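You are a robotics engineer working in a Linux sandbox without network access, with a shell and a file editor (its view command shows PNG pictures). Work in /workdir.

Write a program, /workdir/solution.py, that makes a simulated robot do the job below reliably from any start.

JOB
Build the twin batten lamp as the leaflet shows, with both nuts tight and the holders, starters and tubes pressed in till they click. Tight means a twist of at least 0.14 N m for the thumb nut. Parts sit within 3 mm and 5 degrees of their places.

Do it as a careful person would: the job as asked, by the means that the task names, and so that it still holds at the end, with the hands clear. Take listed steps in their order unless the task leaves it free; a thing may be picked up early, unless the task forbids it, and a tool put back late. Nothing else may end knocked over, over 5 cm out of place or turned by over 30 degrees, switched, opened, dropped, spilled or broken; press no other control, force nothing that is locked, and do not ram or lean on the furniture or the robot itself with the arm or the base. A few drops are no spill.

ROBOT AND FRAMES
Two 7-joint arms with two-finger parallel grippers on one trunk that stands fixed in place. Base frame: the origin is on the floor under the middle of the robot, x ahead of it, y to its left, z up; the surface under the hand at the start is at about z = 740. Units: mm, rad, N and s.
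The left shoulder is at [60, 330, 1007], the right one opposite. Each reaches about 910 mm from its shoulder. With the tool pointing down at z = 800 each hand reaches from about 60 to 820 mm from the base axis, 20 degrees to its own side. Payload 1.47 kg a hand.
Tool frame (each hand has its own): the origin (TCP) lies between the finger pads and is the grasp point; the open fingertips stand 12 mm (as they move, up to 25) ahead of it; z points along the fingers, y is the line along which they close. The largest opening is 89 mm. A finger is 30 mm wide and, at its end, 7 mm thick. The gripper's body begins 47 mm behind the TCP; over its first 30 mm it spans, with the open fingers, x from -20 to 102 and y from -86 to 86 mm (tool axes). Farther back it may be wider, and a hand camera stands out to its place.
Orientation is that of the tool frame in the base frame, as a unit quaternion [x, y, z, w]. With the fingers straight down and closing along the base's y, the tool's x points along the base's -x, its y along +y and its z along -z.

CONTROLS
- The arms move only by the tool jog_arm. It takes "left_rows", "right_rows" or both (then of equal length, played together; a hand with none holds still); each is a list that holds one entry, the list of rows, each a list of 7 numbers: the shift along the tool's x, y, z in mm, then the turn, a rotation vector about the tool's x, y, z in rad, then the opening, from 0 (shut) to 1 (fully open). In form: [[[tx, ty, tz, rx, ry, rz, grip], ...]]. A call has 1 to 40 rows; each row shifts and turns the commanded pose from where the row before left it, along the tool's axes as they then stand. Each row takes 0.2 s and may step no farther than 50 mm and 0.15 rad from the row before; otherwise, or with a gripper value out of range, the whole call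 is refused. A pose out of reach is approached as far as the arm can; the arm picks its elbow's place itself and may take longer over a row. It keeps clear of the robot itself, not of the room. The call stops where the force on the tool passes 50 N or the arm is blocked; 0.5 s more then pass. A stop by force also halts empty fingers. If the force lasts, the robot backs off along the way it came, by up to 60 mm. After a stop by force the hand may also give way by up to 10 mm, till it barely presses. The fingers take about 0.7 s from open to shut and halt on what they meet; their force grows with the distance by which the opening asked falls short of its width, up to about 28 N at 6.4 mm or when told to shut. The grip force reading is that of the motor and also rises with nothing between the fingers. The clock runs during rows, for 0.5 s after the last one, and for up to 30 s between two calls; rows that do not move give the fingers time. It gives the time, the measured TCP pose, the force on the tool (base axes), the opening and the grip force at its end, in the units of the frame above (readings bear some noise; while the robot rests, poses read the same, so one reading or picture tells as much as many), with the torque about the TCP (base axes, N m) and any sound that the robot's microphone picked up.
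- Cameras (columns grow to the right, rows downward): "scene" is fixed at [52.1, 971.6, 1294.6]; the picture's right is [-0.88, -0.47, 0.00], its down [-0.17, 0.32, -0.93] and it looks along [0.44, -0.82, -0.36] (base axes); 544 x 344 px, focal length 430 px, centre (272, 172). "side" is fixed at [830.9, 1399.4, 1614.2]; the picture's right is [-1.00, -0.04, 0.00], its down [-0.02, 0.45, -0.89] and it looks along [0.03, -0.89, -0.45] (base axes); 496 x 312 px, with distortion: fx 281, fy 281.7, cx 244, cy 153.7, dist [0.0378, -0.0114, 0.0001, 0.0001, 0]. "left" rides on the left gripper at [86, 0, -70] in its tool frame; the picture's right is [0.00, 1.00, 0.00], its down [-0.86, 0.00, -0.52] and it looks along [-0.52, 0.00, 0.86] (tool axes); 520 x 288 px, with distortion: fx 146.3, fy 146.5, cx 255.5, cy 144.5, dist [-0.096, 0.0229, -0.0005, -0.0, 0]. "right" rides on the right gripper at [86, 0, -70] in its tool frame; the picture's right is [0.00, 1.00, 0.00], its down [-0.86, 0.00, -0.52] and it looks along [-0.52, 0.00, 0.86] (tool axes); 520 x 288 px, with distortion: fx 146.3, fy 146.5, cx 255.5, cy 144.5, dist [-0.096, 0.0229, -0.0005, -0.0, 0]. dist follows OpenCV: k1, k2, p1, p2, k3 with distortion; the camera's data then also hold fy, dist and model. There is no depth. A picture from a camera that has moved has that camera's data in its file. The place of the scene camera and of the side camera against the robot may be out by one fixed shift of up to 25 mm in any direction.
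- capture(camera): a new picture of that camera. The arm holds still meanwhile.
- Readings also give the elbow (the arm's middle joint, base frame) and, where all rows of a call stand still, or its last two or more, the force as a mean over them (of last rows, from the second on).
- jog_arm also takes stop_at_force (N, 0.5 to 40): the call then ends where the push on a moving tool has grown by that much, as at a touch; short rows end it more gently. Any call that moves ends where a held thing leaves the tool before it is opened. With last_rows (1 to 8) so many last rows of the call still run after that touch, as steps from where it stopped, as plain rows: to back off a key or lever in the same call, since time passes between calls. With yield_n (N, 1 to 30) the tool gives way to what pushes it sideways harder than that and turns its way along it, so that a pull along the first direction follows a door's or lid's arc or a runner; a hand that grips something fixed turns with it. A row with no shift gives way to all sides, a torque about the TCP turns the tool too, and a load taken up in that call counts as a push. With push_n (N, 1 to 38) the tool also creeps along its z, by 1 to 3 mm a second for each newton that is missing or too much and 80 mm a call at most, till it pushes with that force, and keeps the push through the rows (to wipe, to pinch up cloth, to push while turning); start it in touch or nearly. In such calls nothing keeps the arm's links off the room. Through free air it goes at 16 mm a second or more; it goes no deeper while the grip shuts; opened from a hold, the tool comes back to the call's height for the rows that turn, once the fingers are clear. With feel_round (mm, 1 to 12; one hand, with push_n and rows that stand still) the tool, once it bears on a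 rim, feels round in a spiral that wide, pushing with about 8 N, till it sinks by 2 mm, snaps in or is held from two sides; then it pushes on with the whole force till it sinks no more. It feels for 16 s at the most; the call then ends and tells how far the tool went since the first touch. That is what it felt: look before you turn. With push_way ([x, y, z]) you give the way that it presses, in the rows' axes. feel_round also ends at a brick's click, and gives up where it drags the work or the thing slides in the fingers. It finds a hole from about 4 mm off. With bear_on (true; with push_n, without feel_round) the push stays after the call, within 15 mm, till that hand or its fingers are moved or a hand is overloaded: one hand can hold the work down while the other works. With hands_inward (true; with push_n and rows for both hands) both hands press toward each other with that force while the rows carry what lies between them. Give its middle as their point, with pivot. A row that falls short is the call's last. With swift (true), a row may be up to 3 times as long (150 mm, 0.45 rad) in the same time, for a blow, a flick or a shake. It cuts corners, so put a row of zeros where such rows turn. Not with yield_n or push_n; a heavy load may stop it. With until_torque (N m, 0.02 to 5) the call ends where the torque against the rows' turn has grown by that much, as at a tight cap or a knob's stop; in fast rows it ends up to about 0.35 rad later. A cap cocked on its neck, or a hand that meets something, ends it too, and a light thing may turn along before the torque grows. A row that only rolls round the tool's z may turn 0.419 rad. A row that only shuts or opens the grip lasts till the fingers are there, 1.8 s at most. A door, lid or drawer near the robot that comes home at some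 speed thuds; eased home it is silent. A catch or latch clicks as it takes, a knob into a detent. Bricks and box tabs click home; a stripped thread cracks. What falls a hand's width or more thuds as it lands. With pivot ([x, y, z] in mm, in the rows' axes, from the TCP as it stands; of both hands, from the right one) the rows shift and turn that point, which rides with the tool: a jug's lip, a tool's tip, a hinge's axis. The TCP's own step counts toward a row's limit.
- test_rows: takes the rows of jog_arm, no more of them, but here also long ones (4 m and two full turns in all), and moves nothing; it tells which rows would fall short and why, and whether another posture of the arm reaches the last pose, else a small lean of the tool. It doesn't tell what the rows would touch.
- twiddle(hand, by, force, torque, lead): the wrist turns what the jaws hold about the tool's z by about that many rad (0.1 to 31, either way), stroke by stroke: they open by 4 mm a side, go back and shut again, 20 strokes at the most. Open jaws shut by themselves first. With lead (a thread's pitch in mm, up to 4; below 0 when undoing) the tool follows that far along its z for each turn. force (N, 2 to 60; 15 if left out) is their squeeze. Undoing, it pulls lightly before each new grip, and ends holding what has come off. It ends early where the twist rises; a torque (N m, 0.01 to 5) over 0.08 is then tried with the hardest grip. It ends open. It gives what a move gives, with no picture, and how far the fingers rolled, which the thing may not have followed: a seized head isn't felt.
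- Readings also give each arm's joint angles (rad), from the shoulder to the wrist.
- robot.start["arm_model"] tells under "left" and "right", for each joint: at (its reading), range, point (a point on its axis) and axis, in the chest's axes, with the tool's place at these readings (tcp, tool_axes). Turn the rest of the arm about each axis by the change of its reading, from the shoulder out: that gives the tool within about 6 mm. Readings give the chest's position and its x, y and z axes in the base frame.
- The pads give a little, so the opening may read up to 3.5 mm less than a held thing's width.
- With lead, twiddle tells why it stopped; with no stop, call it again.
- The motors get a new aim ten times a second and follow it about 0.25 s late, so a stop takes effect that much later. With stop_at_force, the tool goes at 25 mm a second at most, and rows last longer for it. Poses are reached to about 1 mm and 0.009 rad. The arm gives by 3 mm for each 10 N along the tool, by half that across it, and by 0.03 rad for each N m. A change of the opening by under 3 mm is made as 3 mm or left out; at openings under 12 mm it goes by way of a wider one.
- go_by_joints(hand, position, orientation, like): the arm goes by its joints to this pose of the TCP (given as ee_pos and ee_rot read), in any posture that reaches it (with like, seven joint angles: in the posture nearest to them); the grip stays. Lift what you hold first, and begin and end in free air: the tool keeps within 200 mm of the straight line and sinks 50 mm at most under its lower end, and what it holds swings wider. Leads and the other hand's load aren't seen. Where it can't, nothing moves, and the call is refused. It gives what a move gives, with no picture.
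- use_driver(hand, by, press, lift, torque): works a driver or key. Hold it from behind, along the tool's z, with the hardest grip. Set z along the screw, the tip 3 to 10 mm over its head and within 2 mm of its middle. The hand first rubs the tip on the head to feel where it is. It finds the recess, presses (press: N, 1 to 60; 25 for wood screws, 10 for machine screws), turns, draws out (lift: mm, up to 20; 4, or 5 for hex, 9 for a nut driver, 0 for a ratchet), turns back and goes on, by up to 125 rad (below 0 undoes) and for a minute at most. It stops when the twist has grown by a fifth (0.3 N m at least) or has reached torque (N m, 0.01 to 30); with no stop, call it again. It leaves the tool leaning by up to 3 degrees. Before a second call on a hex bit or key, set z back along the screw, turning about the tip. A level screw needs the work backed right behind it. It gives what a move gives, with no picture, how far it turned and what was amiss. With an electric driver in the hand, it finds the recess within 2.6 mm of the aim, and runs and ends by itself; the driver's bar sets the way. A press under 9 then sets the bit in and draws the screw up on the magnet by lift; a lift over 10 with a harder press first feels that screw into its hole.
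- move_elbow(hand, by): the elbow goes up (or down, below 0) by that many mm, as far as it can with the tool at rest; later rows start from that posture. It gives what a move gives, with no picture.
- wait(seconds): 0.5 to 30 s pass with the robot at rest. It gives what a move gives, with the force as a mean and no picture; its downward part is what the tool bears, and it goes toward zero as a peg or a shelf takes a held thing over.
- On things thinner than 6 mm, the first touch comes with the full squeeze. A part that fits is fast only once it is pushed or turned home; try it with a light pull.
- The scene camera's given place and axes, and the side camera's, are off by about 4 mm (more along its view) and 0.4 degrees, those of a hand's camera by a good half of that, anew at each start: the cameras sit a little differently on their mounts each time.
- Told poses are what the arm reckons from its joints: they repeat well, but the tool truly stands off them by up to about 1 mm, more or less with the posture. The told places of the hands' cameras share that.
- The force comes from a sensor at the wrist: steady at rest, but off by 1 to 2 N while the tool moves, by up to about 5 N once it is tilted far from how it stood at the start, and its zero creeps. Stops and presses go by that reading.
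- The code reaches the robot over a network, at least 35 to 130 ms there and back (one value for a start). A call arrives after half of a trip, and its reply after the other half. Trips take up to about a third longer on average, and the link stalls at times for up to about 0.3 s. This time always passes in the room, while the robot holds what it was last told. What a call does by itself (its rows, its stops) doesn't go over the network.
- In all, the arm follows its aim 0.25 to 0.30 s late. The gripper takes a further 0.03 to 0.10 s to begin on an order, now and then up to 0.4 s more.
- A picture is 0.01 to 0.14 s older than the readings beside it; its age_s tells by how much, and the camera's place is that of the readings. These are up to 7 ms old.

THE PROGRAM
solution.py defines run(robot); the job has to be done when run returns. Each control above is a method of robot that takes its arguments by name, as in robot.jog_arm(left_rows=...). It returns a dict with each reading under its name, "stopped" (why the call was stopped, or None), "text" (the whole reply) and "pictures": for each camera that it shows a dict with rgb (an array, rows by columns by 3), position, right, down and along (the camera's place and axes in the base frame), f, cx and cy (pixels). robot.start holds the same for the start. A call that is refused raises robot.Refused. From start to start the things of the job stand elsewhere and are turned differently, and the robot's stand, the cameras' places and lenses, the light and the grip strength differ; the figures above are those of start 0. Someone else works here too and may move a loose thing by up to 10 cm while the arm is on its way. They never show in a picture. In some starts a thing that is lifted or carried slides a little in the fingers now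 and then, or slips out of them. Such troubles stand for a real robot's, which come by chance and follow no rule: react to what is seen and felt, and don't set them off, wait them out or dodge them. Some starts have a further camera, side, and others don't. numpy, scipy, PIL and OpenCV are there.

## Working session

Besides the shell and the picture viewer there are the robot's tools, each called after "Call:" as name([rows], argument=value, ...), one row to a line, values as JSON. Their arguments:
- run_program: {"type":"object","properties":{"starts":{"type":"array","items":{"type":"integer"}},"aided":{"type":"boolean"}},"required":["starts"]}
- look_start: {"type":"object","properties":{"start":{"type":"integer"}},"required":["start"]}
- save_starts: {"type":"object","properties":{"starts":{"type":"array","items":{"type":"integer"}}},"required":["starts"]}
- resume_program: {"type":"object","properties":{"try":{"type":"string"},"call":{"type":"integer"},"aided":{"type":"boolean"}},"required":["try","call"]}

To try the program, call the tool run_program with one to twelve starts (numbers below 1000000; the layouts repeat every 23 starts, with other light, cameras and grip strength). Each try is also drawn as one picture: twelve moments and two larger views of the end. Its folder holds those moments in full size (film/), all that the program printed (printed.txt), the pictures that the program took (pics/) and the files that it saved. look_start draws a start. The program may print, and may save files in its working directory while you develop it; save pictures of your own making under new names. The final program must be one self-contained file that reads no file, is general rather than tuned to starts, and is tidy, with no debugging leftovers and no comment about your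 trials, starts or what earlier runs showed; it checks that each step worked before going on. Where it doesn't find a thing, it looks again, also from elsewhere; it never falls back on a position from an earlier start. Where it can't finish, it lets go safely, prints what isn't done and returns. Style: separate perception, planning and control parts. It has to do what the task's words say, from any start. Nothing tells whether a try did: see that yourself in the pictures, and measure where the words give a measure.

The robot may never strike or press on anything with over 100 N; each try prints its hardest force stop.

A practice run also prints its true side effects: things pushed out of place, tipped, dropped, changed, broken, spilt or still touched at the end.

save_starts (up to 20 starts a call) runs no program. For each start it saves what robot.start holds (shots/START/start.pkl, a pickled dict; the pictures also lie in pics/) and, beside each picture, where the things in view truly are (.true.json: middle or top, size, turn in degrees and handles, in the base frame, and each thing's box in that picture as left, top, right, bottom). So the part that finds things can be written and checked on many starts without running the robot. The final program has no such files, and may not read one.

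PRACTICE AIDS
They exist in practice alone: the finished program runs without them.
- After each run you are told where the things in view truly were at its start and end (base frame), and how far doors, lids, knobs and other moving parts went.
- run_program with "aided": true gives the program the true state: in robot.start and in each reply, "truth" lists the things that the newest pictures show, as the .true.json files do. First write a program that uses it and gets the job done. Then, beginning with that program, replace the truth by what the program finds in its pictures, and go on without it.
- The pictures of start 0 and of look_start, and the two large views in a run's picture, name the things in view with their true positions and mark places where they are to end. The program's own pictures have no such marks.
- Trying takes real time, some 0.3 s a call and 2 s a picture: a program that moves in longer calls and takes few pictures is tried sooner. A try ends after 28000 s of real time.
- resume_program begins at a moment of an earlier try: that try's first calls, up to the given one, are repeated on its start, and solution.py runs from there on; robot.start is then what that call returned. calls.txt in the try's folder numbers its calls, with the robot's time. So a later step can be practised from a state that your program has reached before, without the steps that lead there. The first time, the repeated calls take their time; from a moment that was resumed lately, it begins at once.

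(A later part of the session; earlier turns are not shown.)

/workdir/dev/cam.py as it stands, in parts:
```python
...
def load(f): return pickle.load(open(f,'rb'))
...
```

Call:
run_program(starts=[13,15,16,17,18,19,20,21,22,7], aided=true)

```text
start 13: the program ran to its end; ended at 312 s after 218 calls; force stops 0; side effects: none; picture: runs/017_start13/film.png
truly, at the start (base frame, mm): lamp driver middle [486.0, 317.0, 767.0], turned -131.0 degrees; thumb nut middle [564.0, 291.0, 763.0], turned 179.0 degrees; thumb nut middle [594.0, 416.0, 763.0], turned 146.0 degrees; tube holder middle [409.0, 59.0, 747.0], turned -20.0 degrees; tube holder middle [535.0, -243.0, 761.0], turned 78.0 degrees; tube holder middle [443.0, -29.0, 761.0], turned -144.0 degrees; tube holder middle [423.0, -373.0, 755.0], turned -153.0 degrees; starter middle [640.0, -200.0, 764.0], turned 153.0 degrees; starter middle [552.0, -328.0, 764.0], turned 175.0 degrees; light tube middle [668.0, 60.0, 770.0], turned -90.0 degrees; light tube middle [720.0, 60.0, 770.0], turned -90.0 degrees; batten tray middle [545.0, 60.0, 767.0], turned -90.0 degrees; batten kit board middle [600.0, 60.0, 755.0], turned -90.0 degrees
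truly, at the end (base frame, mm): lamp driver middle [570.0, 96.0, 781.0], turned 21.0 degrees; thumb nut middle [564.0, 291.0, 763.0], turned 179.0 degrees; thumb nut middle [594.0, 416.0, 763.0], turned 146.0 degrees; tube holder middle [409.0, 59.0, 747.0], turned -20.0 degrees; tube holder middle [535.0, -243.0, 761.0], turned 78.0 degrees; tube holder middle [443.0, -29.0, 761.0], turned -144.0 degrees; tube holder middle [423.0, -373.0, 755.0], turned -153.0 degrees; starter middle [640.0, -200.0, 764.0], turned 153.0 degrees; starter middle [552.0, -328.0, 764.0], turned 175.0 degrees; light tube middle [561.0, 38.0, 776.0], turned 164.0 degrees; light tube middle [720.0, 60.0, 770.0], turned -90.0 degrees; batten tray middle [545.0, 60.0, 767.0], turned -90.0 degrees

start 15: the program ran to its end; ended at 371 s after 262 calls; force stops 0; side effects: none; picture: runs/017_start15/film.png
truly, at the start (base frame, mm): lamp driver middle [514.0, 426.0, 767.0], turned -75.0 degrees; thumb nut middle [727.0, 294.0, 763.0], turned 8.0 degrees; thumb nut middle [679.0, 385.0, 763.0], turned -139.0 degrees; tube holder middle [541.0, -258.0, 761.0], turned 110.0 degrees; tube holder middle [428.0, -207.0, 758.0], turned -180.0 degrees; tube holder middle [463.0, -163.0, 761.0], turned -102.0 degrees; tube holder middle [440.0, -325.0, 761.0], turned 140.0 degrees; starter middle [572.0, -297.0, 764.0], turned 20.0 degrees; starter middle [575.0, -148.0, 764.0], turned 77.0 degrees; light tube middle [668.0, 60.0, 770.0], turned -90.0 degrees; light tube middle [720.0, 60.0, 770.0], turned -90.0 degrees; batten tray middle [545.0, 60.0, 767.0], turned -90.0 degrees; batten kit board middle [600.0, 60.0, 755.0], turned -90.0 degrees
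truly, at the end (base frame, mm): lamp driver middle [555.0, 76.0, 781.0], turned 71.0 degrees; thumb nut middle [727.0, 294.0, 763.0], turned 8.0 degrees; thumb nut middle [679.0, 385.0, 763.0], turned -139.0 degrees; tube holder middle [541.0, -258.0, 761.0], turned 110.0 degrees; tube holder middle [428.0, -207.0, 758.0], turned -180.0 degrees; tube holder middle [463.0, -163.0, 761.0], turned -102.0 degrees; tube holder middle [440.0, -325.0, 761.0], turned 140.0 degrees; starter middle [572.0, -297.0, 764.0], turned 20.0 degrees; starter middle [575.0, -148.0, 764.0], turned 77.0 degrees; light tube middle [655.0, 63.0, 768.0], turned -82.0 degrees; light tube middle [720.0, 60.0, 770.0], turned -90.0 degrees; batten tray middle [545.0, 60.0, 767.0], turned -90.0 degrees

start 16: the program ran to its end; ended at 890 s after 644 calls; force stops 0; side effects: none; picture: runs/017_start16/film.png
truly, at the start (base frame, mm): lamp driver middle [564.0, 406.0, 767.0], turned -176.0 degrees; thumb nut middle [647.0, 515.0, 763.0], turned -168.0 degrees; thumb nut middle [747.0, 495.0, 763.0], turned -116.0 degrees; tube holder middle [503.0, -86.0, 747.0], turned 157.0 degrees; tube holder middle [566.0, -168.0, 761.0], turned -96.0 degrees; tube holder middle [542.0, -26.0, 761.0], turned -113.0 degrees; tube holder middle [512.0, -216.0, 747.0], turned 36.0 degrees; starter middle [763.0, -180.0, 764.0], turned -128.0 degrees; starter middle [687.0, -236.0, 764.0], turned -2.0 degrees; light tube middle [768.0, 110.0, 770.0], turned -90.0 degrees; light tube middle [820.0, 110.0, 770.0], turned -90.0 degrees; batten tray middle [645.0, 110.0, 767.0], turned -90.0 degrees
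truly, at the end (base frame, mm): lamp driver middle [630.0, 258.0, 781.0], turned 135.0 degrees; thumb nut middle [647.0, 515.0, 763.0], turned -168.0 degrees; thumb nut middle [747.0, 495.0, 763.0], turned -116.0 degrees; tube holder middle [503.0, -86.0, 747.0], turned 157.0 degrees; tube holder middle [566.0, -168.0, 761.0], turned -95.0 degrees; tube holder middle [517.0, -3.0, 763.0], turned 87.0 degrees; tube holder middle [544.0, 4.0, 767.0], turned -157.0 degrees; starter middle [763.0, -180.0, 764.0], turned -128.0 degrees; starter middle [643.0, -46.0, 778.0], turned 106.0 degrees; light tube middle [740.0, 106.0, 762.0], turned -92.0 degrees; light tube middle [820.0, 110.0, 770.0], turned -90.0 degrees; batten tray middle [645.0, 110.0, 767.0], turned -90.0 degrees; batten kit board middle [700.0, 110.0, 755.0], turned -90.0 degrees; batten leaflet middle [970.0, 110.0, 873.0], turned -90.0 degrees

start 17: the program ran to its end; ended at 663 s after 493 calls; force stops 0; side effects: none; picture: runs/017_start17/film.png
truly, at the start (base frame, mm): lamp driver middle [417.0, 437.0, 764.0], turned -40.0 degrees; thumb nut middle [641.0, 365.0, 764.0], turned -95.0 degrees; thumb nut middle [701.0, 365.0, 764.0], turned 143.0 degrees; tube holder middle [411.0, 55.0, 747.0], turned 1.0 degrees; tube holder middle [469.0, -177.0, 761.0], turned -79.0 degrees; tube holder middle [398.0, -189.0, 747.0], turned -141.0 degrees; tube holder middle [459.0, -296.0, 761.0], turned 140.0 degrees; starter middle [623.0, -200.0, 765.0], turned 94.0 degrees; starter middle [694.0, -195.0, 765.0], turned 173.0 degrees; light tube middle [668.0, 110.0, 770.0], turned -90.0 degrees; light tube middle [720.0, 110.0, 770.0], turned -90.0 degrees; batten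 tray middle [545.0, 110.0, 767.0], turned -90.0 degrees; batten kit board middle [600.0, 110.0, 755.0], turned -90.0 degrees
truly, at the end (base frame, mm): lamp driver middle [545.0, 110.0, 781.0], turned -90.0 degrees; thumb nut middle [639.0, 223.0, 773.0], turned 91.0 degrees; thumb nut middle [548.0, 256.0, 777.0], turned -132.0 degrees; tube holder middle [462.0, 93.0, 765.0], turned 25.0 degrees; tube holder middle [469.0, -175.0, 761.0], turned -80.0 degrees; tube holder middle [454.0, 204.0, 761.0], turned -19.0 degrees; tube holder middle [454.0, -209.0, 761.0], turned 114.0 degrees; starter middle [654.0, -150.0, 764.0], turned -64.0 degrees; light tube middle [668.0, 110.0, 770.0], turned -90.0 degrees; light tube middle [720.0, 110.0, 770.0], turned -90.0 degrees; batten tray middle [545.0, 110.0, 767.0], turned -90.0 degrees; batten kit board middle [600.0, 110.0, 755.0], turned -90.0 degrees; batten leaflet middle [870.0, 110.0, 873.0], turned -90.0 degrees
Fitted: lamp driver.

start 18: the program ran to its end; ended at 518 s after 359 calls; force stops 0; side effects: none; picture: runs/017_start18/film.png
truly, at the start (base frame, mm): lamp driver middle [544.0, 403.0, 767.0], turned 14.0 degrees; thumb nut middle [752.0, 306.0, 764.0], turned -174.0 degrees; thumb nut middle [687.0, 383.0, 764.0], turned -143.0 degrees; tube holder middle [496.0, -89.0, 761.0], turned -157.0 degrees; tube holder middle [464.0, -247.0, 753.0], turned -165.0 degrees; tube holder middle [457.0, -154.0, 747.0], turned -99.0 degrees; tube holder middle [491.0, -192.0, 761.0], turned -157.0 degrees; starter middle [668.0, -212.0, 765.0], turned 150.0 degrees; starter middle [664.0, -341.0, 765.0], turned -156.0 degrees; light tube middle [718.0, 10.0, 770.0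], turned -90.0 degrees; light tube middle [770.0, 10.0, 770.0], turned -90.0 degrees; batten tray middle [595.0, 10.0, 767.0], turned -90.0 degrees; batten kit board middle [650.0, 10.0, 755.0], turned -90.0 degrees
truly, at the end (base frame, mm): lamp driver middle [595.0, 10.0, 781.0], turned -90.0 degrees; thumb nut middle [604.0, 112.0, 777.0], turned -102.0 degrees; thumb nut middle [608.0, 158.0, 777.0], turned 72.0 degrees; tube holder middle [495.0, -89.0, 761.0], turned -157.0 degrees; tube holder middle [464.0, -247.0, 753.0], turned -165.0 degrees; tube holder middle [452.0, -160.0, 747.0], turned -78.0 degrees; tube holder middle [470.0, -140.0, 752.0], turned 4.0 degrees; starter middle [666.0, -211.0, 764.0], turned 148.0 degrees; starter middle [663.0, -342.0, 764.0], turned -147.0 degrees; light tube middle [718.0, 10.0, 770.0], turned -90.0 degrees; light tube middle [770.0, 10.0, 770.0], turned -90.0 degrees; batten tray middle [595.0, 10.0, 767.0], turned -90.0 degrees; batten kit board middle [650.0, 10.0, 755.0], turned -90.0 degrees
Fitted: lamp driver.

start 19: the program ran to its end; ended at 1251 s after 617 calls; force stops 0; side effects: none; picture: runs/017_start19/film.png
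truly, at the start (base frame, mm): lamp driver middle [507.0, 135.0, 762.0], turned 56.0 degrees; thumb nut middle [751.0, 294.0, 763.0], turned 52.0 degrees; thumb nut middle [708.0, 370.0, 763.0], turned 124.0 degrees; tube holder middle [549.0, -312.0, 761.0], turned -157.0 degrees; tube holder middle [516.0, -84.0, 753.0], turned -157.0 degrees; tube holder middle [570.0, -373.0, 761.0], turned 87.0 degrees; tube holder middle [546.0, -137.0, 761.0], turned -160.0 degrees; starter middle [750.0, -353.0, 764.0], turned 137.0 degrees; starter middle [683.0, -213.0, 764.0], turned 92.0 degrees; light tube middle [768.0, 10.0, 770.0], turned -90.0 degrees; light tube middle [820.0, 10.0, 770.0], turned -90.0 degrees; batten tray middle [645.0, 10.0, 767.0], turned -90.0 degrees; batten kit board middle [700.0, 10.0, 755.0], turned -90.0 degrees
truly, at the end (base frame, mm): lamp driver middle [645.0, 9.0, 781.0], turned -90.0 degrees; thumb nut middle [645.0, 63.0, 790.0], turned 93.0 degrees; thumb nut middle [645.0, -45.0, 790.0], turned -174.0 degrees; tube holder middle [564.0, 68.0, 761.0], turned 151.0 degrees; tube holder middle [521.0, 68.0, 747.0], turned 81.0 degrees; tube holder middle [564.0, -55.0, 768.0], turned 180.0 degrees; tube holder middle [546.0, -137.0, 761.0], turned -159.0 degrees; starter middle [778.0, -158.0, 764.0], turned 93.0 degrees; starter middle [499.0, -95.0, 750.0], turned -128.0 degrees; light tube middle [768.0, 10.0, 770.0], turned -90.0 degrees; light tube middle [820.0, 10.0, 770.0], turned -90.0 degrees; batten tray middle [645.0, 9.0, 767.0], turned -90.0 degrees; batten kit board middle [700.0, 10.0, 755.0], turned -90.0 degrees; batten leaflet middle [975.0, -11.0, 873.0], turned -91.0 degrees
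Fitted: lamp driver.
Fitted: thumb nut.
Setback: the thumb nut sits badly in the fingers.
Fitted: thumb nut.

start 20: the program ran to its end; ended at 1331 s after 671 calls; force stops 0; side effects: none; picture: runs/017_start20/film.png
truly, at the start (base frame, mm): lamp driver middle [517.0, 250.0, 767.0], turned 36.0 degrees; thumb nut middle [766.0, 249.0, 764.0], turned -139.0 degrees; thumb nut middle [654.0, 246.0, 764.0], turned 145.0 degrees; tube holder middle [461.0, -80.0, 747.0], turned -46.0 degrees; tube holder middle [456.0, -196.0, 747.0], turned -85.0 degrees; tube holder middle [581.0, -318.0, 761.0], turned -92.0 degrees; tube holder middle [511.0, -247.0, 761.0], turned -123.0 degrees; starter middle [734.0, -308.0, 765.0], turned 141.0 degrees; starter middle [651.0, -212.0, 765.0], turned 173.0 degrees; light tube middle [718.0, 10.0, 770.0], turned -90.0 degrees; light tube middle [770.0, 10.0, 770.0], turned -90.0 degrees; batten tray middle [595.0, 10.0, 767.0], turned -90.0 degrees; batten kit board middle [650.0, 10.0, 755.0], turned -90.0 degrees
truly, at the end (base frame, mm): lamp driver middle [595.0, 9.0, 781.0], turned 90.0 degrees; thumb nut middle [595.0, -44.0, 790.0], turned -138.0 degrees; thumb nut middle [595.0, 64.0, 790.0], turned 100.0 degrees; tube holder middle [549.0, 163.0, 783.0], turned 90.0 degrees; tube holder middle [641.0, 163.0, 783.0], turned 90.0 degrees; tube holder middle [549.0, -143.0, 783.0], turned -91.0 degrees; tube holder middle [641.0, -143.0, 783.0], turned -91.0 degrees; starter middle [597.0, -71.0, 778.0], turned -109.0 degrees; starter middle [688.0, 19.0, 764.0], turned -136.0 degrees; light tube middle [549.0, 9.0, 795.0], turned -90.0 degrees; light tube middle [564.0, 9.0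, 776.0], turned -90.0 degrees; batten tray middle [595.0, 10.0, 767.0], turned -90.0 degrees; batten kit board middle [650.0, 10.0, 755.0], turned -90.0 degrees; batten leaflet middle [920.0, 10.0, 873.0], turned -90.0 degrees
Fitted: lamp driver.
Fitted: thumb nut.
Fitted: thumb nut.
Fitted: tube holder.
Fitted: tube holder.
Fitted: tube holder.
Fitted: tube holder.

start 21: the program ran to its end; ended at 1668 s after 2070 calls; force stops 0; side effects: none; picture: runs/017_start21/film.png
truly, at the start (base frame, mm): lamp driver middle [521.0, 327.0, 767.0], turned -101.0 degrees; thumb nut middle [614.0, 473.0, 764.0], turned -56.0 degrees; thumb nut middle [639.0, 390.0, 764.0], turned 25.0 degrees; tube holder middle [509.0, -313.0, 761.0], turned -128.0 degrees; tube holder middle [593.0, -338.0, 761.0], turned -52.0 degrees; tube holder middle [455.0, -45.0, 747.0], turned 166.0 degrees; tube holder middle [500.0, -271.0, 761.0], turned -152.0 degrees; starter middle [700.0, -188.0, 765.0], turned 99.0 degrees; starter middle [748.0, -234.0, 765.0], turned -106.0 degrees; light tube middle [718.0, 60.0, 770.0], turned -90.0 degrees; light tube middle [770.0, 60.0, 770.0], turned -90.0 degrees; batten tray middle [595.0, 60.0, 767.0], turned -90.0 degrees; batten kit board middle [650.0, 60.0, 755.0], turned -90.0 degrees
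truly, at the end (base frame, mm): lamp driver middle [596.0, 59.0, 781.0], turned 90.0 degrees; thumb nut middle [595.0, 114.0, 790.0], turned 66.0 degrees; thumb nut middle [595.0, 6.0, 790.0], turned -130.0 degrees; tube holder middle [641.0, -93.0, 782.0], turned -90.0 degrees; tube holder middle [549.0, -93.0, 783.0], turned -90.0 degrees; tube holder middle [549.0, 213.0, 783.0], turned 90.0 degrees; tube holder middle [641.0, 213.0, 783.0], turned 90.0 degrees; starter middle [699.0, -186.0, 764.0], turned 113.0 degrees; starter middle [584.0, -87.0, 778.0], turned -38.0 degrees; light tube middle [633.0, 60.0, 785.0], turned -87.0 degrees; light tube middle [548.0, 61.0, 795.0], turned -90.0 degrees
Fitted: lamp driver.
Fitted: thumb nut.
Fitted: thumb nut.
Fitted: tube holder.
Fitted: tube holder.
Fitted: tube holder.
Fitted: tube holder.
CRASH

start 22: the program ran to its end; ended at 1436 s after 660 calls; force stops 0; side effects: none; picture: runs/017_start22/film.png
truly, at the start (base frame, mm): lamp driver middle [486.0, 346.0, 767.0], turned -73.0 degrees; thumb nut middle [674.0, 248.0, 764.0], turned -127.0 degrees; thumb nut middle [598.0, 436.0, 762.0], turned 131.0 degrees; tube holder middle [492.0, -77.0, 761.0], turned 170.0 degrees; tube holder middle [515.0, -396.0, 761.0], turned -95.0 degrees; tube holder middle [456.0, -283.0, 747.0], turned -53.0 degrees; tube holder middle [463.0, -204.0, 747.0], turned -105.0 degrees; starter middle [621.0, -203.0, 765.0], turned -170.0 degrees; starter middle [686.0, -332.0, 765.0], turned 174.0 degrees; light tube middle [718.0, 10.0, 770.0], turned -90.0 degrees; light tube middle [770.0, 10.0, 770.0], turned -90.0 degrees; batten tray middle [595.0, 10.0, 767.0], turned -90.0 degrees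; batten kit board middle [650.0, 10.0, 755.0], turned -90.0 degrees
truly, at the end (base frame, mm): lamp driver middle [595.0, 9.0, 781.0], turned -90.0 degrees; thumb nut middle [595.0, 64.0, 790.0], turned 100.0 degrees; thumb nut middle [595.0, -44.0, 790.0], turned 101.0 degrees; tube holder middle [641.0, -144.0, 783.0], turned -91.0 degrees; tube holder middle [550.0, 163.0, 783.0], turned 90.0 degrees; tube holder middle [549.0, -143.0, 783.0], turned -90.0 degrees; tube holder middle [642.0, 162.0, 783.0], turned 89.0 degrees; starter middle [596.0, 122.0, 781.0], turned -88.0 degrees; starter middle [595.0, -102.0, 781.0], turned -89.0 degrees; light tube middle [623.0, 0.0, 776.0], turned -91.0 degrees; light tube middle [564.0, 12.0, 785.0], turned 84.0 degrees; batten tray middle [595.0, 10.0, 767.0], turned -90.0 degrees; batten kit board middle [650.0, 10.0, 755.0], turned -90.0 degrees; batten leaflet middle [926.0, 15.0, 873.0], turned -90.0 degrees
Fitted: lamp driver.
Fitted: thumb nut.
Setback: no thumb nut is to be seen.
Fitted: thumb nut.
Fitted: tube holder.
Fitted: tube holder.
Fitted: tube holder.
Fitted: tube holder.
Fitted: starter.
Fitted: starter.

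start 7: the program ran to its end; ended at 1661 s after 807 calls; force stops 0; side effects: none; picture: runs/017_start7/film.png
truly, at the start (base frame, mm): lamp driver middle [561.0, 406.0, 767.0], turned 92.0 degrees; thumb nut middle [635.0, 418.0, 764.0], turned -176.0 degrees; thumb nut middle [705.0, 338.0, 764.0], turned 155.0 degrees; tube holder middle [588.0, -208.0, 761.0], turned -90.0 degrees; tube holder middle [507.0, -336.0, 761.0], turned 113.0 degrees; tube holder middle [443.0, -57.0, 747.0], turned -117.0 degrees; tube holder middle [496.0, -163.0, 761.0], turned -54.0 degrees; starter middle [718.0, -202.0, 765.0], turned 134.0 degrees; starter middle [677.0, -312.0, 765.0], turned 130.0 degrees; light tube middle [718.0, 60.0, 770.0], turned -90.0 degrees; light tube middle [770.0, 60.0, 770.0], turned -90.0 degrees
truly, at the end (base frame, mm): lamp driver middle [596.0, 59.0, 781.0], turned -90.0 degrees; thumb nut middle [595.0, 114.0, 790.0], turned 58.0 degrees; thumb nut middle [595.0, 6.0, 790.0], turned -134.0 degrees; tube holder middle [642.0, 212.0, 783.0], turned -90.0 degrees; tube holder middle [550.0, -93.0, 783.0], turned -90.0 degrees; tube holder middle [642.0, -94.0, 783.0], turned 90.0 degrees; tube holder middle [550.0, 213.0, 782.0], turned 90.0 degrees; starter middle [595.0, 172.0, 781.0], turned 90.0 degrees; starter middle [595.0, -52.0, 781.0], turned 91.0 degrees; light tube middle [550.0, 61.0, 795.0], turned -90.0 degrees; light tube middle [642.0, 60.0, 795.0], turned -90.0 degrees; batten tray middle [595.0, 60.0, 767.0], turned -90.0 degrees; batten kit board middle [650.0, 60.0, 755.0], turned -90.0 degrees; batten leaflet middle [920.0, 60.0, 873.0], turned -90.0 degrees
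Fitted: lamp driver.
Fitted: thumb nut.
Fitted: thumb nut.
Fitted: tube holder.
Fitted: tube holder.
Setback: the left arm was stopped: stopped (left hand): the held thing left the tool; the commanded pose is now the measured one.
Fitted: tube holder.
Fitted: tube holder.
Setback: the starter is not where it was.
Setback: the starter is not where it was.
Fitted: starter.
Setback: the starter sits badly in the fingers.
Fitted: starter.
```

```bash
cd /workdir; for s in 13 15 16 17 18 19 20 21 22 7; do echo "# $s: $(grep -E 'DROP|LANDED|etback|SETBACK|room|SOUND' runs/017_start$s/log.txt | grep -v 'setback dropped' | sed -E 's/ t[0-9]+ / /; s/ +/ /g; s/\. / /g; s/setback //; s/the //' | cut -c1-70 | tr '\n' ';')"; done; tail -8 runs/017_start21/log.txt | cut -c1-150; grep REFUSED runs/017_start21/spy.txt | head -3 | cut -c1-400
cat > dev/moved.py <<'E'
import glob,pickle,sys,numpy as np
for d in sorted(glob.glob('/workdir/runs/'+sys.argv[1]+'_*')):
    last={}
    for f in sorted(glob.glob(d+'/cap_*.pkl')):
        p=pickle.load(open(f,'rb')); n=int(f[-8:-4])
        for t in p['truth'] or []:
            if t['name'].startswith('batten'):
                c=np.array(t['centre'])
                if t['name'] in last and np.abs(c-last[t['name']][0]).max()>(1.5 if 'tray' in t['name'] else 1.1): print(d[-11:],t['name'],last[t['name']][1],n,c-last[t['name']][0])
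                last[t['name']]=(c,n)
E
python3 dev/moved.py '01[67]'
```

```text
# 13: 98 DROP lamp driver [ 3 57 60.];149 setback2 go_by_joints was refused: it found no way there; nothing ;149 no lamp driver is to be seen;149 no lamp driver is to be seen;149 no tube holder is to be seen;149 no tube holder is to be seen;149 no tube holder is to be seen;149 no thumb nut is to be seen;166 DROP light tube [30 6 63.];218 setback2 go_by_joints was refused: it found no way there; nothing ;
# 15: 94 DROP lamp driver [ 21 190 56.];139 LANDED [ 20 195 9.] -83.0 9 found 2;156 DROP lamp driver [ 6 19 58.];205 setback2 go_by_joints was refused: it found no way there; nothing ;205 no lamp driver is to be seen;205 no tube holder is to be seen;205 no tube holder is to be seen;205 no thumb nut is to be seen;205 no thumb nut is to be seen;219 DROP light tube [74 -3 68.];262 setback2 go_by_joints was refused: it found no way there; nothing ;
# 16: 96 DROP lamp driver [-14 147 56.];151 LANDED [-15 148 14.] 135.0 0 found 999;155 no lamp driver is to be seen;155 no lamp driver is to be seen;170 DROP tube holder [-65 113 60.];231 LANDED [-157 60 -15.] 132.0 90 found 2;249 DROP tube holder [ -62 -105 74.];329 LANDED [-126 -112 -4.] 86.0 180 found 87;349 DROP tube holder [ -57 -141 59.];434 LANDED [-101 -106 -0.] -157.0 90 found 101;454 DROP starter [ 26 -95 70.];532 LANDED [ 0 -155 11.] 107.0 90 found 180;554 DROP light tube [25 -1 62.];640 LANDED [95 -4 -5.] -92.0 68 found 1;
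# 17: 124 DROP thumb nut [ 43 127 77.];167 LANDED [ 42 128 19.] 56.0 0 found 170;185 DROP thumb nut [ 40 135 71.];231 LANDED [ 42 128 19.] 56.0 0 found 116;251 DROP thumb nut [ 44 125 79.];254 left arm was stopped: stopped (left hand): the held thing left the;299 LANDED [ 3 146 9.] -132.0 81 found 98;317 right arm was stopped: stopped (right hand): the held thing left t;333 DROP tube holder [-69 45 51.];365 LANDED [-83 -17 -3.] 25.0 90 found 1;383 DROP tube holder [-41 106 72.];438 LANDED [-83 -17 -3.] 25.0 90 found 1;455 DROP tube holder [-67 121 53.];489 LANDED [-91 94 -7.] -19.0 90 found 1;
# 18: 124 DROP thumb nut [ 43 145 69.];172 LANDED [ 13 148 9.] 72.0 81 found 208;206 DROP thumb nut [-16 84 56.];238 LANDED [ 9 102 9.] -102.0 81 found 999;242 no thumb nut is to be seen;258 DROP tube holder [ -65 -119 66.];321 LANDED [-100 -99 -7.] -157.0 90 found 1;338 fingers do not get round the tube holder;348 fingers do not get round the tube holder;359 fingers do not get round the tube holder;
# 19: 166 room -1.598192758548521;174 SETBACK thumb nut sits badly in the fingers;265 DROP tube holder [ -46 -119 70.];300 LANDED [-92 -83 -7.] -48.0 90 found 2;322 DROP tube holder [-100 85 45.];346 LANDED [-124 59 -21.] 81.0 90 found 2;364 DROP tube holder [-74 94 44.];388 LANDED [-81 59 -7.] 151.0 90 found 1;407 DROP tube holder [ -49 -196 44.];443 LANDED [ -14 -201 -2.] -66.0 90 found 0;479 DROP tube holder [-70 -85 65.];509 LANDED [-81 -64 -0.] 180.0 71 found 2;528 DROP starter [ 57 -194 49.];560 LANDED [ 38 -222 -4.] 92.0 90 found 1;579 DROP starter [-111 -86 35.];611 LANDED [-146 -104 -18.] -128.0 90 found 1;
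# 20: 384 DROP starter [-190 -0 27.];418 LANDED [-192 12 -18.] -179.0 90 found 1;441 DROP starter [ 12 -100 67.];467 LANDED [ -15 -100 10.] 72.0 90 found 140;509 DROP starter [ 11 -99 81.];532 LANDED [ -6 -81 10.] -109.0 90 found 134;554 DROP light tube [-46 1 72.];605 LANDED [-46 -1 27.] -90.0 23 found 223;622 DROP light tube [-45 0 73.];667 LANDED [-46 -1 27.] -90.0 23 found 999;671 no light tube is to be seen;
# 21: 394 DROP light tube [10 -2 72.];450 LANDED [38 0 17.] -87.0 112 found 137;467 DROP light tube [-46 0 72.];532 LANDED [-46 1 27.] -90.0 16 found 999;536 no light tube is to be seen;573 DROP starter [ 2 -121 77.]; raise Setback(f"{name} was refused: {refusal}") from refusal;<run_path>.Setback: go_by_joints was refused: it found no way there; n; raise Setback(f"{name} was refused: {refusal}") from refusal;<run_path>.Setback: go_by_joints was refused: it found no way there; n; raise Setback(f"{name} was refused: {refusal}") from refusal;<run_path>.Setback: go_by_joints was refused: it found no way there; n; raise Setback(f"{name} was refused: {refusal}") from refusal;<run_path>.Setback: go_by_joints was refused: it found no way there; n; raise Setback(f"{name} was refused: {refusal}") from refusal;<run_path>.Setback: go_by_joints was refused: it found no way there; n; raise Setback(f"{name} was refused: {refusal}") from refusal;<run_path>.Setback: go_by_joints was refused: it found no way there; n; raise Setback(f"{name} was refused: {refusal}") from refusal;<run_path>.Setback: go_by_joints was refused: it found no way there; n; raise Setback(f"{name} was refused: {refusal}") from refusal;<run_path>.Setback: go_by_joints was refused: it found no way there; n; raise Setback(f"{name} was refused: {refusal}") from refusal;<run_path>.Setback: go_by_joints was refused: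 it found no way there; n; raise Setback(f"{name} was refused: {refusal}") from refusal;<run_path>.Setback: go_by_joints was refused: it found no way there; n; raise Setback(f"{name} was refused: {refusal}") from refusal;<run_path>.Setback: go_by_joints was refused: it found no way there; n; raise Setback(f"{name} was refused: {refusal}") from refusal;<run_path>.Setback: go_by_joints was refused: it found no way there; n; raise Setback(f"{name} was refused: {refusal}") from refusal;<run_path>.Setback: go_by_joints was refused: it found no way there; n; raise Setback(f"{name} was refused: {refusal}") from refusal;<run_path>.Setback: go_by_joints was refused: it found no way there; n; raise Setback(f"{name} was refused: {refusal}") from refusal;<run_path>.Setback: go_by_joints was refused: it found no way there; n; raise Setback(f"{name} was refused: {refusal}") from refusal;<run_path>.Setback: go_by_joints was refused: it found no way there; n; raise Setback(f"{name} was refused: {refusal}") from refusal;<run_path>.Setback: go_by_joints was refused: it found no way there; n; raise Setback(f"{name} was refused: {refusal}") from refusal;<run_path>.Setback: go_by_joints was refused: it found no way there; n; raise Setback(f"{name} was refused: {refusal}") from refusal;<run_path>.Setback: go_by_joints was refused: it found no way there; n; raise Setback(f"{name} was refused: {refusal}") from refusal;<run_path>.Setback: go_by_joints was refused: it found no way there; n; raise Setback(f"{name} was refused: {refusal}") from refusal;<run_path>.Setback: go_by_joints was refused: it found no way there; n; raise Setback(f"{name} was refused: {refusal}") from refusal;<run_path>.Setback: go_by_joints was refused: it found no way there; n; raise Setback(f"{name} was refused: {refusal}")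 from refusal;<run_path>.Setback: go_by_joints was refused: it found no way there; n; raise Setback(f"{name} was refused: {refusal}") from refusal;<run_path>.Setback: go_by_joints was refused: it found no way there; n; raise Setback(f"{name} was refused: {refusal}") from refusal;<run_path>.Setback: go_by_joints was refused: it found no way there; n; raise Setback(f"{name} was refused: {refusal}") from refusal;<run_path>.Setback: go_by_joints was refused: it found no way there; n; raise Setback(f"{name} was refused: {refusal}") from refusal;<run_path>.Setback: go_by_joints was refused: it found no way there; n; raise Setback(f"{name} was refused: {refusal}") from refusal;<run_path>.Setback: go_by_joints was refused: it found no way there; n; raise Setback(f"{name} was refused: {refusal}") from refusal;<run_path>.Setback: go_by_joints was refused: it found no way there; n; raise Setback(f"{name} was refused: {refusal}") from refusal;<run_path>.Setback: go_by_joints was refused: it found no way there; n; raise Setback(f"{name} was refused: {refusal}") from refusal;<run_path>.Setback: go_by_joints was refused: it found no way there; n; raise Setback(f"{name} was refused: {refusal}") from refusal;<run_path>.Setback: go_by_joints was refused: it found no way there; n; raise Setback(f"{name} was refused: {refusal}") from refusal;<run_path>.Setback: go_by_joints was refused: it found no way there; n; raise Setback(f"{name} was refused: {refusal}") from refusal;<run_path>.Setback: go_by_joints was refused: it found no way there; n; raise Setback(f"{name} was refused: {refusal}") from refusal;<run_path>.Setback: go_by_joints was refused: it found no way there; n; raise Setback(f"{name} was refused: {refusal}") from refusal;<run_path>.Setback: go_by_joints was refused: it found no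 way there; n; raise Setback(f"{name} was refused: {refusal}") from refusal;<run_path>.Setback: go_by_joints was refused: it found no way there; n; raise Setback(f"{name} was refused: {refusal}") from refusal;<run_path>.Setback: go_by_joints was refused: it found no way there; n; raise Setback(f"{name} was refused: {refusal}") from refusal;<run_path>.Setback: go_by_joints was refused: it found no way there; n; raise Setback(f"{name} was refused: {refusal}") from refusal;<run_path>.Setback: go_by_joints was refused: it found no way there; n; raise Setback(f"{name} was refused: {refusal}") from refusal;<run_path>.Setback: go_by_joints was refused: it found no way there; n; raise Setback(f"{name} was refused: {refusal}") from refusal;<run_path>.Setback: go_by_joints was refused: it found no way there; n; raise Setback(f"{name} was refused: {refusal}") from refusal;<run_path>.Setback: go_by_joints was refused: it found no way there; n; raise Setback(f"{name} was refused: {refusal}") from refusal;<run_path>.Setback: go_by_joints was refused: it found no way there; n; raise Setback(f"{name} was refused: {refusal}") from refusal;<run_path>.Setback: go_by_joints was refused: it found no way there; n; raise Setback(f"{name} was refused: {refusal}") from refusal;<run_path>.Setback: go_by_joints was refused: it found no way there; n; raise Setback(f"{name} was refused: {refusal}") from refusal;<run_path>.Setback: go_by_joints was refused: it found no way there; n; raise Setback(f"{name} was refused: {refusal}") from refusal;<run_path>.Setback: go_by_joints was refused: it found no way there; n; raise Setback(f"{name} was refused: {refusal}") from refusal;<run_path>.Setback: go_by_joints was refused: it found no way there; n; raise Setback(f"{name} was refused: {refusal}") from refusal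;<run_path>.Setback: go_by_joints was refused: it found no way there; n; raise Setback(f"{name} was refused: {refusal}") from refusal;<run_path>.Setback: go_by_joints was refused: it found no way there; n; raise Setback(f"{name} was refused: {refusal}") from refusal;<run_path>.Setback: go_by_joints was refused: it found no way there; n; raise Setback(f"{name} was refused: {refusal}") from refusal;<run_path>.Setback: go_by_joints was refused: it found no way there; n; raise Setback(f"{name} was refused: {refusal}") from refusal;<run_path>.Setback: go_by_joints was refused: it found no way there; n; raise Setback(f"{name} was refused: {refusal}") from refusal;<run_path>.Setback: go_by_joints was refused: it found no way there; n; raise Setback(f"{name} was refused: {refusal}") from refusal;<run_path>.Setback: go_by_joints was refused: it found no way there; n; raise Setback(f"{name} was refused: {refusal}") from refusal;<run_path>.Setback: go_by_joints was refused: it found no way there; n; raise Setback(f"{name} was refused: {refusal}") from refusal;<run_path>.Setback: go_by_joints was refused: it found no way there; n; raise Setback(f"{name} was refused: {refusal}") from refusal;<run_path>.Setback: go_by_joints was refused: it found no way there; n; raise Setback(f"{name} was refused: {refusal}") from refusal;<run_path>.Setback: go_by_joints was refused: it found no way there; n; raise Setback(f"{name} was refused: {refusal}") from refusal;<run_path>.Setback: go_by_joints was refused: it found no way there; n; raise Setback(f"{name} was refused: {refusal}") from refusal;<run_path>.Setback: go_by_joints was refused: it found no way there; n; raise Setback(f"{name} was refused: {refusal}") from refusal;<run_path>.Setback: go_by_joints was refused: it found no way there; n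; raise Setback(f"{name} was refused: {refusal}") from refusal;<run_path>.Setback: go_by_joints was refused: it found no way there; n; raise Setback(f"{name} was refused: {refusal}") from refusal;<run_path>.Setback: go_by_joints was refused: it found no way there; n; raise Setback(f"{name} was refused: {refusal}") from refusal;<run_path>.Setback: go_by_joints was refused: it found no way there; n; raise Setback(f"{name} was refused: {refusal}") from refusal;<run_path>.Setback: go_by_joints was refused: it found no way there; n; raise Setback(f"{name} was refused: {refusal}") from refusal;<run_path>.Setback: go_by_joints was refused: it found no way there; n; raise Setback(f"{name} was refused: {refusal}") from refusal;<run_path>.Setback: go_by_joints was refused: it found no way there; n; raise Setback(f"{name} was refused: {refusal}") from refusal;<run_path>.Setback: go_by_joints was refused: it found no way there; n; raise Setback(f"{name} was refused: {refusal}") from refusal;<run_path>.Setback: go_by_joints was refused: it found no way there; n; raise Setback(f"{name} was refused: {refusal}") from refusal;<run_path>.Setback: go_by_joints was refused: it found no way there; n; raise Setback(f"{name} was refused: {refusal}") from refusal;<run_path>.Setback: go_by_joints was refused: it found no way there; n; raise Setback(f"{name} was refused: {refusal}") from refusal;<run_path>.Setback: go_by_joints was refused: it found no way there; n; raise Setback(f"{name} was refused: {refusal}") from refusal;<run_path>.Setback: go_by_joints was refused: it found no way there; n; raise Setback(f"{name} was refused: {refusal}") from refusal;<run_path>.Setback: go_by_joints was refused: it found no way there; n; raise Setback(f"{name} was refused: {refusal}") from refusal;<run_path>.Setback: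 go_by_joints was refused: it found no way there; n; raise Setback(f"{name} was refused: {refusal}") from refusal;<run_path>.Setback: go_by_joints was refused: it found no way there; n; raise Setback(f"{name} was refused: {refusal}") from refusal;<run_path>.Setback: go_by_joints was refused: it found no way there; n; raise Setback(f"{name} was refused: {refusal}") from refusal;<run_path>.Setback: go_by_joints was refused: it found no way there; n; raise Setback(f"{name} was refused: {refusal}") from refusal;<run_path>.Setback: go_by_joints was refused: it found no way there; n; raise Setback(f"{name} was refused: {refusal}") from refusal;<run_path>.Setback: go_by_joints was refused: it found no way there; n; raise Setback(f"{name} was refused: {refusal}") from refusal;<run_path>.Setback: go_by_joints was refused: it found no way there; n; raise Setback(f"{name} was refused: {refusal}") from refusal;<run_path>.Setback: go_by_joints was refused: it found no way there; n; raise Setback(f"{name} was refused: {refusal}") from refusal;<run_path>.Setback: go_by_joints was refused: it found no way there; n; rais< truncated 40192 characters >used: {refusal}") from refusal;<run_path>.Setback: go_by_joints was refused: it found no way there; n; raise Setback(f"{name} was refused: {refusal}") from refusal;<run_path>.Setback: go_by_joints was refused: it found no way there; n; raise Setback(f"{name} was refused: {refusal}") from refusal;<run_path>.Setback: go_by_joints was refused: it found no way there; n; raise Setback(f"{name} was refused: {refusal}") from refusal;<run_path>.Setback: go_by_joints was refused: it found no way there; n; raise Setback(f"{name} was refused: {refusal}") from refusal;<run_path>.Setback: go_by_joints was refused: it found no way there; n; raise Setback(f"{name}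 was refused: {refusal}") from refusal;<run_path>.Setback: go_by_joints was refused: it found no way there; n; raise Setback(f"{name} was refused: {refusal}") from refusal;<run_path>.Setback: go_by_joints was refused: it found no way there; n; raise Setback(f"{name} was refused: {refusal}") from refusal;<run_path>.Setback: go_by_joints was refused: it found no way there; n; raise Setback(f"{name} was refused: {refusal}") from refusal;<run_path>.Setback: go_by_joints was refused: it found no way there; n; raise Setback(f"{name} was refused: {refusal}") from refusal;<run_path>.Setback: go_by_joints was refused: it found no way there; n; raise Setback(f"{name} was refused: {refusal}") from refusal;<run_path>.Setback: go_by_joints was refused: it found no way there; n; raise Setback(f"{name} was refused: {refusal}") from refusal;<run_path>.Setback: go_by_joints was refused: it found no way there; n; raise Setback(f"{name} was refused: {refusal}") from refusal;<run_path>.Setback: go_by_joints was refused: it found no way there; n; raise Setback(f"{name} was refused: {refusal}") from refusal;<run_path>.Setback: go_by_joints was refused: it found no way there; n; raise Setback(f"{name} was refused: {refusal}") from refusal;<run_path>.Setback: go_by_joints was refused: it found no way there; n; raise Setback(f"{name} was refused: {refusal}") from refusal;<run_path>.Setback: go_by_joints was refused: it found no way there; n; raise Setback(f"{name} was refused: {refusal}") from refusal;<run_path>.Setback: go_by_joints was refused: it found no way there; n; raise Setback(f"{name} was refused: {refusal}") from refusal;<run_path>.Setback: go_by_joints was refused: it found no way there; n; raise Setback(f"{name} was refused: {refusal}") from refusal;<run_path>.Setback: go_by_joints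 was refused: it found no way there; n; raise Setback(f"{name} was refused: {refusal}") from refusal;<run_path>.Setback: go_by_joints was refused: it found no way there; n; raise Setback(f"{name} was refused: {refusal}") from refusal;<run_path>.Setback: go_by_joints was refused: it found no way there; n; raise Setback(f"{name} was refused: {refusal}") from refusal;<run_path>.Setback: go_by_joints was refused: it found no way there; n; raise Setback(f"{name} was refused: {refusal}") from refusal;<run_path>.Setback: go_by_joints was refused: it found no way there; n; raise Setback(f"{name} was refused: {refusal}") from refusal;<run_path>.Setback: go_by_joints was refused: it found no way there; n; raise Setback(f"{name} was refused: {refusal}") from refusal;<run_path>.Setback: go_by_joints was refused: it found no way there; n; raise Setback(f"{name} was refused: {refusal}") from refusal;<run_path>.Setback: go_by_joints was refused: it found no way there; n; raise Setback(f"{name} was refused: {refusal}") from refusal;<run_path>.Setback: go_by_joints was refused: it found no way there; n; raise Setback(f"{name} was refused: {refusal}") from refusal;<run_path>.Setback: go_by_joints was refused: it found no way there; n; raise Setback(f"{name} was refused: {refusal}") from refusal;<run_path>.Setback: go_by_joints was refused: it found no way there; n; raise Setback(f"{name} was refused: {refusal}") from refusal;<run_path>.Setback: go_by_joints was refused: it found no way there; n; raise Setback(f"{name} was refused: {refusal}") from refusal;<run_path>.Setback: go_by_joints was refused: it found no way there; n; raise Setback(f"{name} was refused: {refusal}") from refusal;<run_path>.Setback: go_by_joints was refused: it found no way there; n; raise Setback(f"{name} was refused: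 {refusal}") from refusal;<run_path>.Setback: go_by_joints was refused: it found no way there; n; raise Setback(f"{name} was refused: {refusal}") from refusal;<run_path>.Setback: go_by_joints was refused: it found no way there; n; raise Setback(f"{name} was refused: {refusal}") from refusal;<run_path>.Setback: go_by_joints was refused: it found no way there; n; raise Setback(f"{name} was refused: {refusal}") from refusal;<run_path>.Setback: go_by_joints was refused: it found no way there; n; raise Setback(f"{name} was refused: {refusal}") from refusal;<run_path>.Setback: go_by_joints was refused: it found no way there; n; raise Setback(f"{name} was refused: {refusal}") from refusal;<run_path>.Setback: go_by_joints was refused: it found no way there; n; raise Setback(f"{name} was refused: {refusal}") from refusal;<run_path>.Setback: go_by_joints was refused: it found no way there; n; raise Setback(f"{name} was refused: {refusal}") from refusal;<run_path>.Setback: go_by_joints was refused: it found no way there; n; raise Setback(f"{name} was refused: {refusal}") from refusal;<run_path>.Setback: go_by_joints was refused: it found no way there; n; raise Setback(f"{name} was refused: {refusal}") from refusal;<run_path>.Setback: go_by_joints was refused: it found no way there; n; raise Setback(f"{name} was refused: {refusal}") from refusal;<run_path>.Setback: go_by_joints was refused: it found no way there; n; raise Setback(f"{name} was refused: {refusal}") from refusal;<run_path>.Setback: go_by_joints was refused: it found no way there; n; raise Setback(f"{name} was refused: {refusal}") from refusal;<run_path>.Setback: go_by_joints was refused: it found no way there; n; raise Setback(f"{name} was refused: {refusal}") from refusal;<run_path>.Setback: go_by_joints was refused: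 it found no way there; n; raise Setback(f"{name} was refused: {refusal}") from refusal;<run_path>.Setback: go_by_joints was refused: it found no way there; n; raise Setback(f"{name} was refused: {refusal}") from refusal;<run_path>.Setback: go_by_joints was refused: it found no way there; n; raise Setback(f"{name} was refused: {refusal}") from refusal;<run_path>.Setback: go_by_joints was refused: it found no way there; n; raise Setback(f"{name} was refused: {refusal}") from refusal;<run_path>.Setback: go_by_joints was refused: it found no way there; n; raise Setback(f"{name} was refused: {refusal}") from refusal;<run_path>.Setback: go_by_joints was refused: it found no way there; n; raise Setback(f"{name} was refused: {refusal}") from refusal;<run_path>.Setback: go_by_joints was refused: it found no way there; n; raise Setback(f"{name} was refused: {refusal}") from refusal;<run_path>.Setback: go_by_joints was refused: it found no way there; n; raise Setback(f"{name} was refused: {refusal}") from refusal;<run_path>.Setback: go_by_joints was refused: it found no way there; n; raise Setback(f"{name} was refused: {refusal}") from refusal;<run_path>.Setback: go_by_joints was refused: it found no way there; n; raise Setback(f"{name} was refused: {refusal}") from refusal;<run_path>.Setback: go_by_joints was refused: it found no way there; n; raise Setback(f"{name} was refused: {refusal}") from refusal;<run_path>.Setback: go_by_joints was refused: it found no way there; n; raise Setback(f"{name} was refused: {refusal}") from refusal;<run_path>.Setback: go_by_joints was refused: it found no way there; n; raise Setback(f"{name} was refused: {refusal}") from refusal;<run_path>.Setback: go_by_joints was refused: it found no way there; n; raise Setback(f"{name} was refused: {refusal}")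 from refusal;<run_path>.Setback: go_by_joints was refused: it found no way there; n; raise Setback(f"{name} was refused: {refusal}") from refusal;<run_path>.Setback: go_by_joints was refused: it found no way there; n; raise Setback(f"{name} was refused: {refusal}") from refusal;<run_path>.Setback: go_by_joints was refused: it found no way there; n; raise Setback(f"{name} was refused: {refusal}") from refusal;<run_path>.Setback: go_by_joints was refused: it found no way there; n; raise Setback(f"{name} was refused: {refusal}") from refusal;<run_path>.Setback: go_by_joints was refused: it found no way there; n; raise Setback(f"{name} was refused: {refusal}") from refusal;<run_path>.Setback: go_by_joints was refused: it found no way there; n; raise Setback(f"{name} was refused: {refusal}") from refusal;<run_path>.Setback: go_by_joints was refused: it found no way there; n; raise Setback(f"{name} was refused: {refusal}") from refusal;<run_path>.Setback: go_by_joints was refused: it found no way there; n; raise Setback(f"{name} was refused: {refusal}") from refusal;<run_path>.Setback: go_by_joints was refused: it found no way there; n; raise Setback(f"{name} was refused: {refusal}") from refusal;<run_path>.Setback: go_by_joints was refused: it found no way there; n; raise Setback(f"{name} was refused: {refusal}") from refusal;<run_path>.Setback: go_by_joints was refused: it found no way there; n; raise Setback(f"{name} was refused: {refusal}") from refusal;<run_path>.Setback: go_by_joints was refused: it found no way there; n; raise Setback(f"{name} was refused: {refusal}") from refusal;<run_path>.Setback: go_by_joints was refused: it found no way there; n; raise Setback(f"{name} was refused: {refusal}") from refusal;<run_path>.Setback: go_by_joints was refused: it found no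 way there; n; raise Setback(f"{name} was refused: {refusal}") from refusal;<run_path>.Setback: go_by_joints was refused: it found no way there; n; raise Setback(f"{name} was refused: {refusal}") from refusal;<run_path>.Setback: go_by_joints was refused: it found no way there; n; raise Setback(f"{name} was refused: {refusal}") from refusal;<run_path>.Setback: go_by_joints was refused: it found no way there; n; raise Setback(f"{name} was refused: {refusal}") from refusal;<run_path>.Setback: go_by_joints was refused: it found no way there; n; raise Setback(f"{name} was refused: {refusal}") from refusal;<run_path>.Setback: go_by_joints was refused: it found no way there; n; raise Setback(f"{name} was refused: {refusal}") from refusal;<run_path>.Setback: go_by_joints was refused: it found no way there; n; raise Setback(f"{name} was refused: {refusal}") from refusal;<run_path>.Setback: go_by_joints was refused: it found no way there; n; raise Setback(f"{name} was refused: {refusal}") from refusal;<run_path>.Setback: go_by_joints was refused: it found no way there; n; raise Setback(f"{name} was refused: {refusal}") from refusal;<run_path>.Setback: go_by_joints was refused: it found no way there; n; raise Setback(f"{name} was refused: {refusal}") from refusal;<run_path>.Setback: go_by_joints was refused: it found no way there; n; raise Setback(f"{name} was refused: {refusal}") from refusal;<run_path>.Setback: go_by_joints was refused: it found no way there; n; raise Setback(f"{name} was refused: {refusal}") from refusal;<run_path>.Setback: go_by_joints was refused: it found no way there; n; raise Setback(f"{name} was refused: {refusal}") from refusal;<run_path>.Setback: go_by_joints was refused: it found no way there; n; raise Setback(f"{name} was refused: {refusal}") from refusal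;<run_path>.Setback: go_by_joints was refused: it found no way there; n; raise Setback(f"{name} was refused: {refusal}") from refusal;<run_path>.Setback: go_by_joints was refused: it found no way there; n; raise Setback(f"{name} was refused: {refusal}") from refusal;<run_path>.Setback: go_by_joints was refused: it found no way there; n; raise Setback(f"{name} was refused: {refusal}") from refusal;<run_path>.Setback: go_by_joints was refused: it found no way there; n; raise Setback(f"{name} was refused: {refusal}") from refusal;<run_path>.Setback: go_by_joints was refused: it found no way there; n; raise Setback(f"{name} was refused: {refusal}") from refusal;<run_path>.Setback: go_by_joints was refused: it found no way there; n; raise Setback(f"{name} was refused: {refusal}") from refusal;<run_path>.Setback: go_by_joints was refused: it found no way there; n; raise Setback(f"{name} was refused: {refusal}") from refusal;<run_path>.Setback: go_by_joints was refused: it found no way there; n; raise Setback(f"{name} was refused: {refusal}") from refusal;<run_path>.Setback: go_by_joints was refused: it found no way there; n; raise Setback(f"{name} was refused: {refusal}") from refusal;<run_path>.Setback: go_by_joints was refused: it found no way there; n; raise Setback(f"{name} was refused: {refusal}") from refusal;<run_path>.Setback: go_by_joints was refused: it found no way there; n; raise Setback(f"{name} was refused: {refusal}") from refusal;<run_path>.Setback: go_by_joints was refused: it found no way there; n; raise Setback(f"{name} was refused: {refusal}") from refusal;<run_path>.Setback: go_by_joints was refused: it found no way there; n; raise Setback(f"{name} was refused: {refusal}") from refusal;<run_path>.Setback: go_by_joints was refused: it found no way there; n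; raise Setback(f"{name} was refused: {refusal}") from refusal;<run_path>.Setback: go_by_joints was refused: it found no way there; n;
# 22: 158 SETBACK no thumb nut is to be seen;555 DROP light tube [21 -8 71.];599 LANDED [ 28 -10 8.] -91.0 35 found 148;621 DROP light tube [-39 0 72.];656 LANDED [-31 2 17.] 84.0 4 found 999;660 no light tube is to be seen;660 no light tube is to be seen;660 no light tube is to be seen;
# 7: 333 SETBACK left arm was stopped: stopped (left hand): the held thing ;456 SETBACK starter is not where it was;488 SETBACK starter is not where it was;605 room -0.4536461924950572;614 SETBACK starter sits badly in the fingers;693 DROP light tube [-46 0 72.];739 LANDED [-45 1 26.] -90.0 23 found 222;756 DROP light tube [45 -0 73.];803 LANDED [47 0 26.] -90.0 22 found 999;807 no light tube is to be seen;807 no light tube is to be seen;807 no light tube is to be seen;
    yield from chunks
    yield from chunks
    chunks = _iterencode_list(value, _current_indent_level)
RecursionError: maximum recursion depth exceeded

2071 t1667 END real 2106
602 go_by_joints REFUSED it found no way there; nothing moved
604 go_by_joints REFUSED it found no way there; nothing moved
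606 go_by_joints REFUSED it found no way there; nothing moved
016_start11 batten kit board 448 450 [  0. -38.   0.]
016_start11 batten tray 448 450 [  0. -38.   0.]
/016_start2 batten tray 357 359 [ -1. -16.   0.]
/016_start2 batten kit board 357 359 [ -1. -15.   0.]
```

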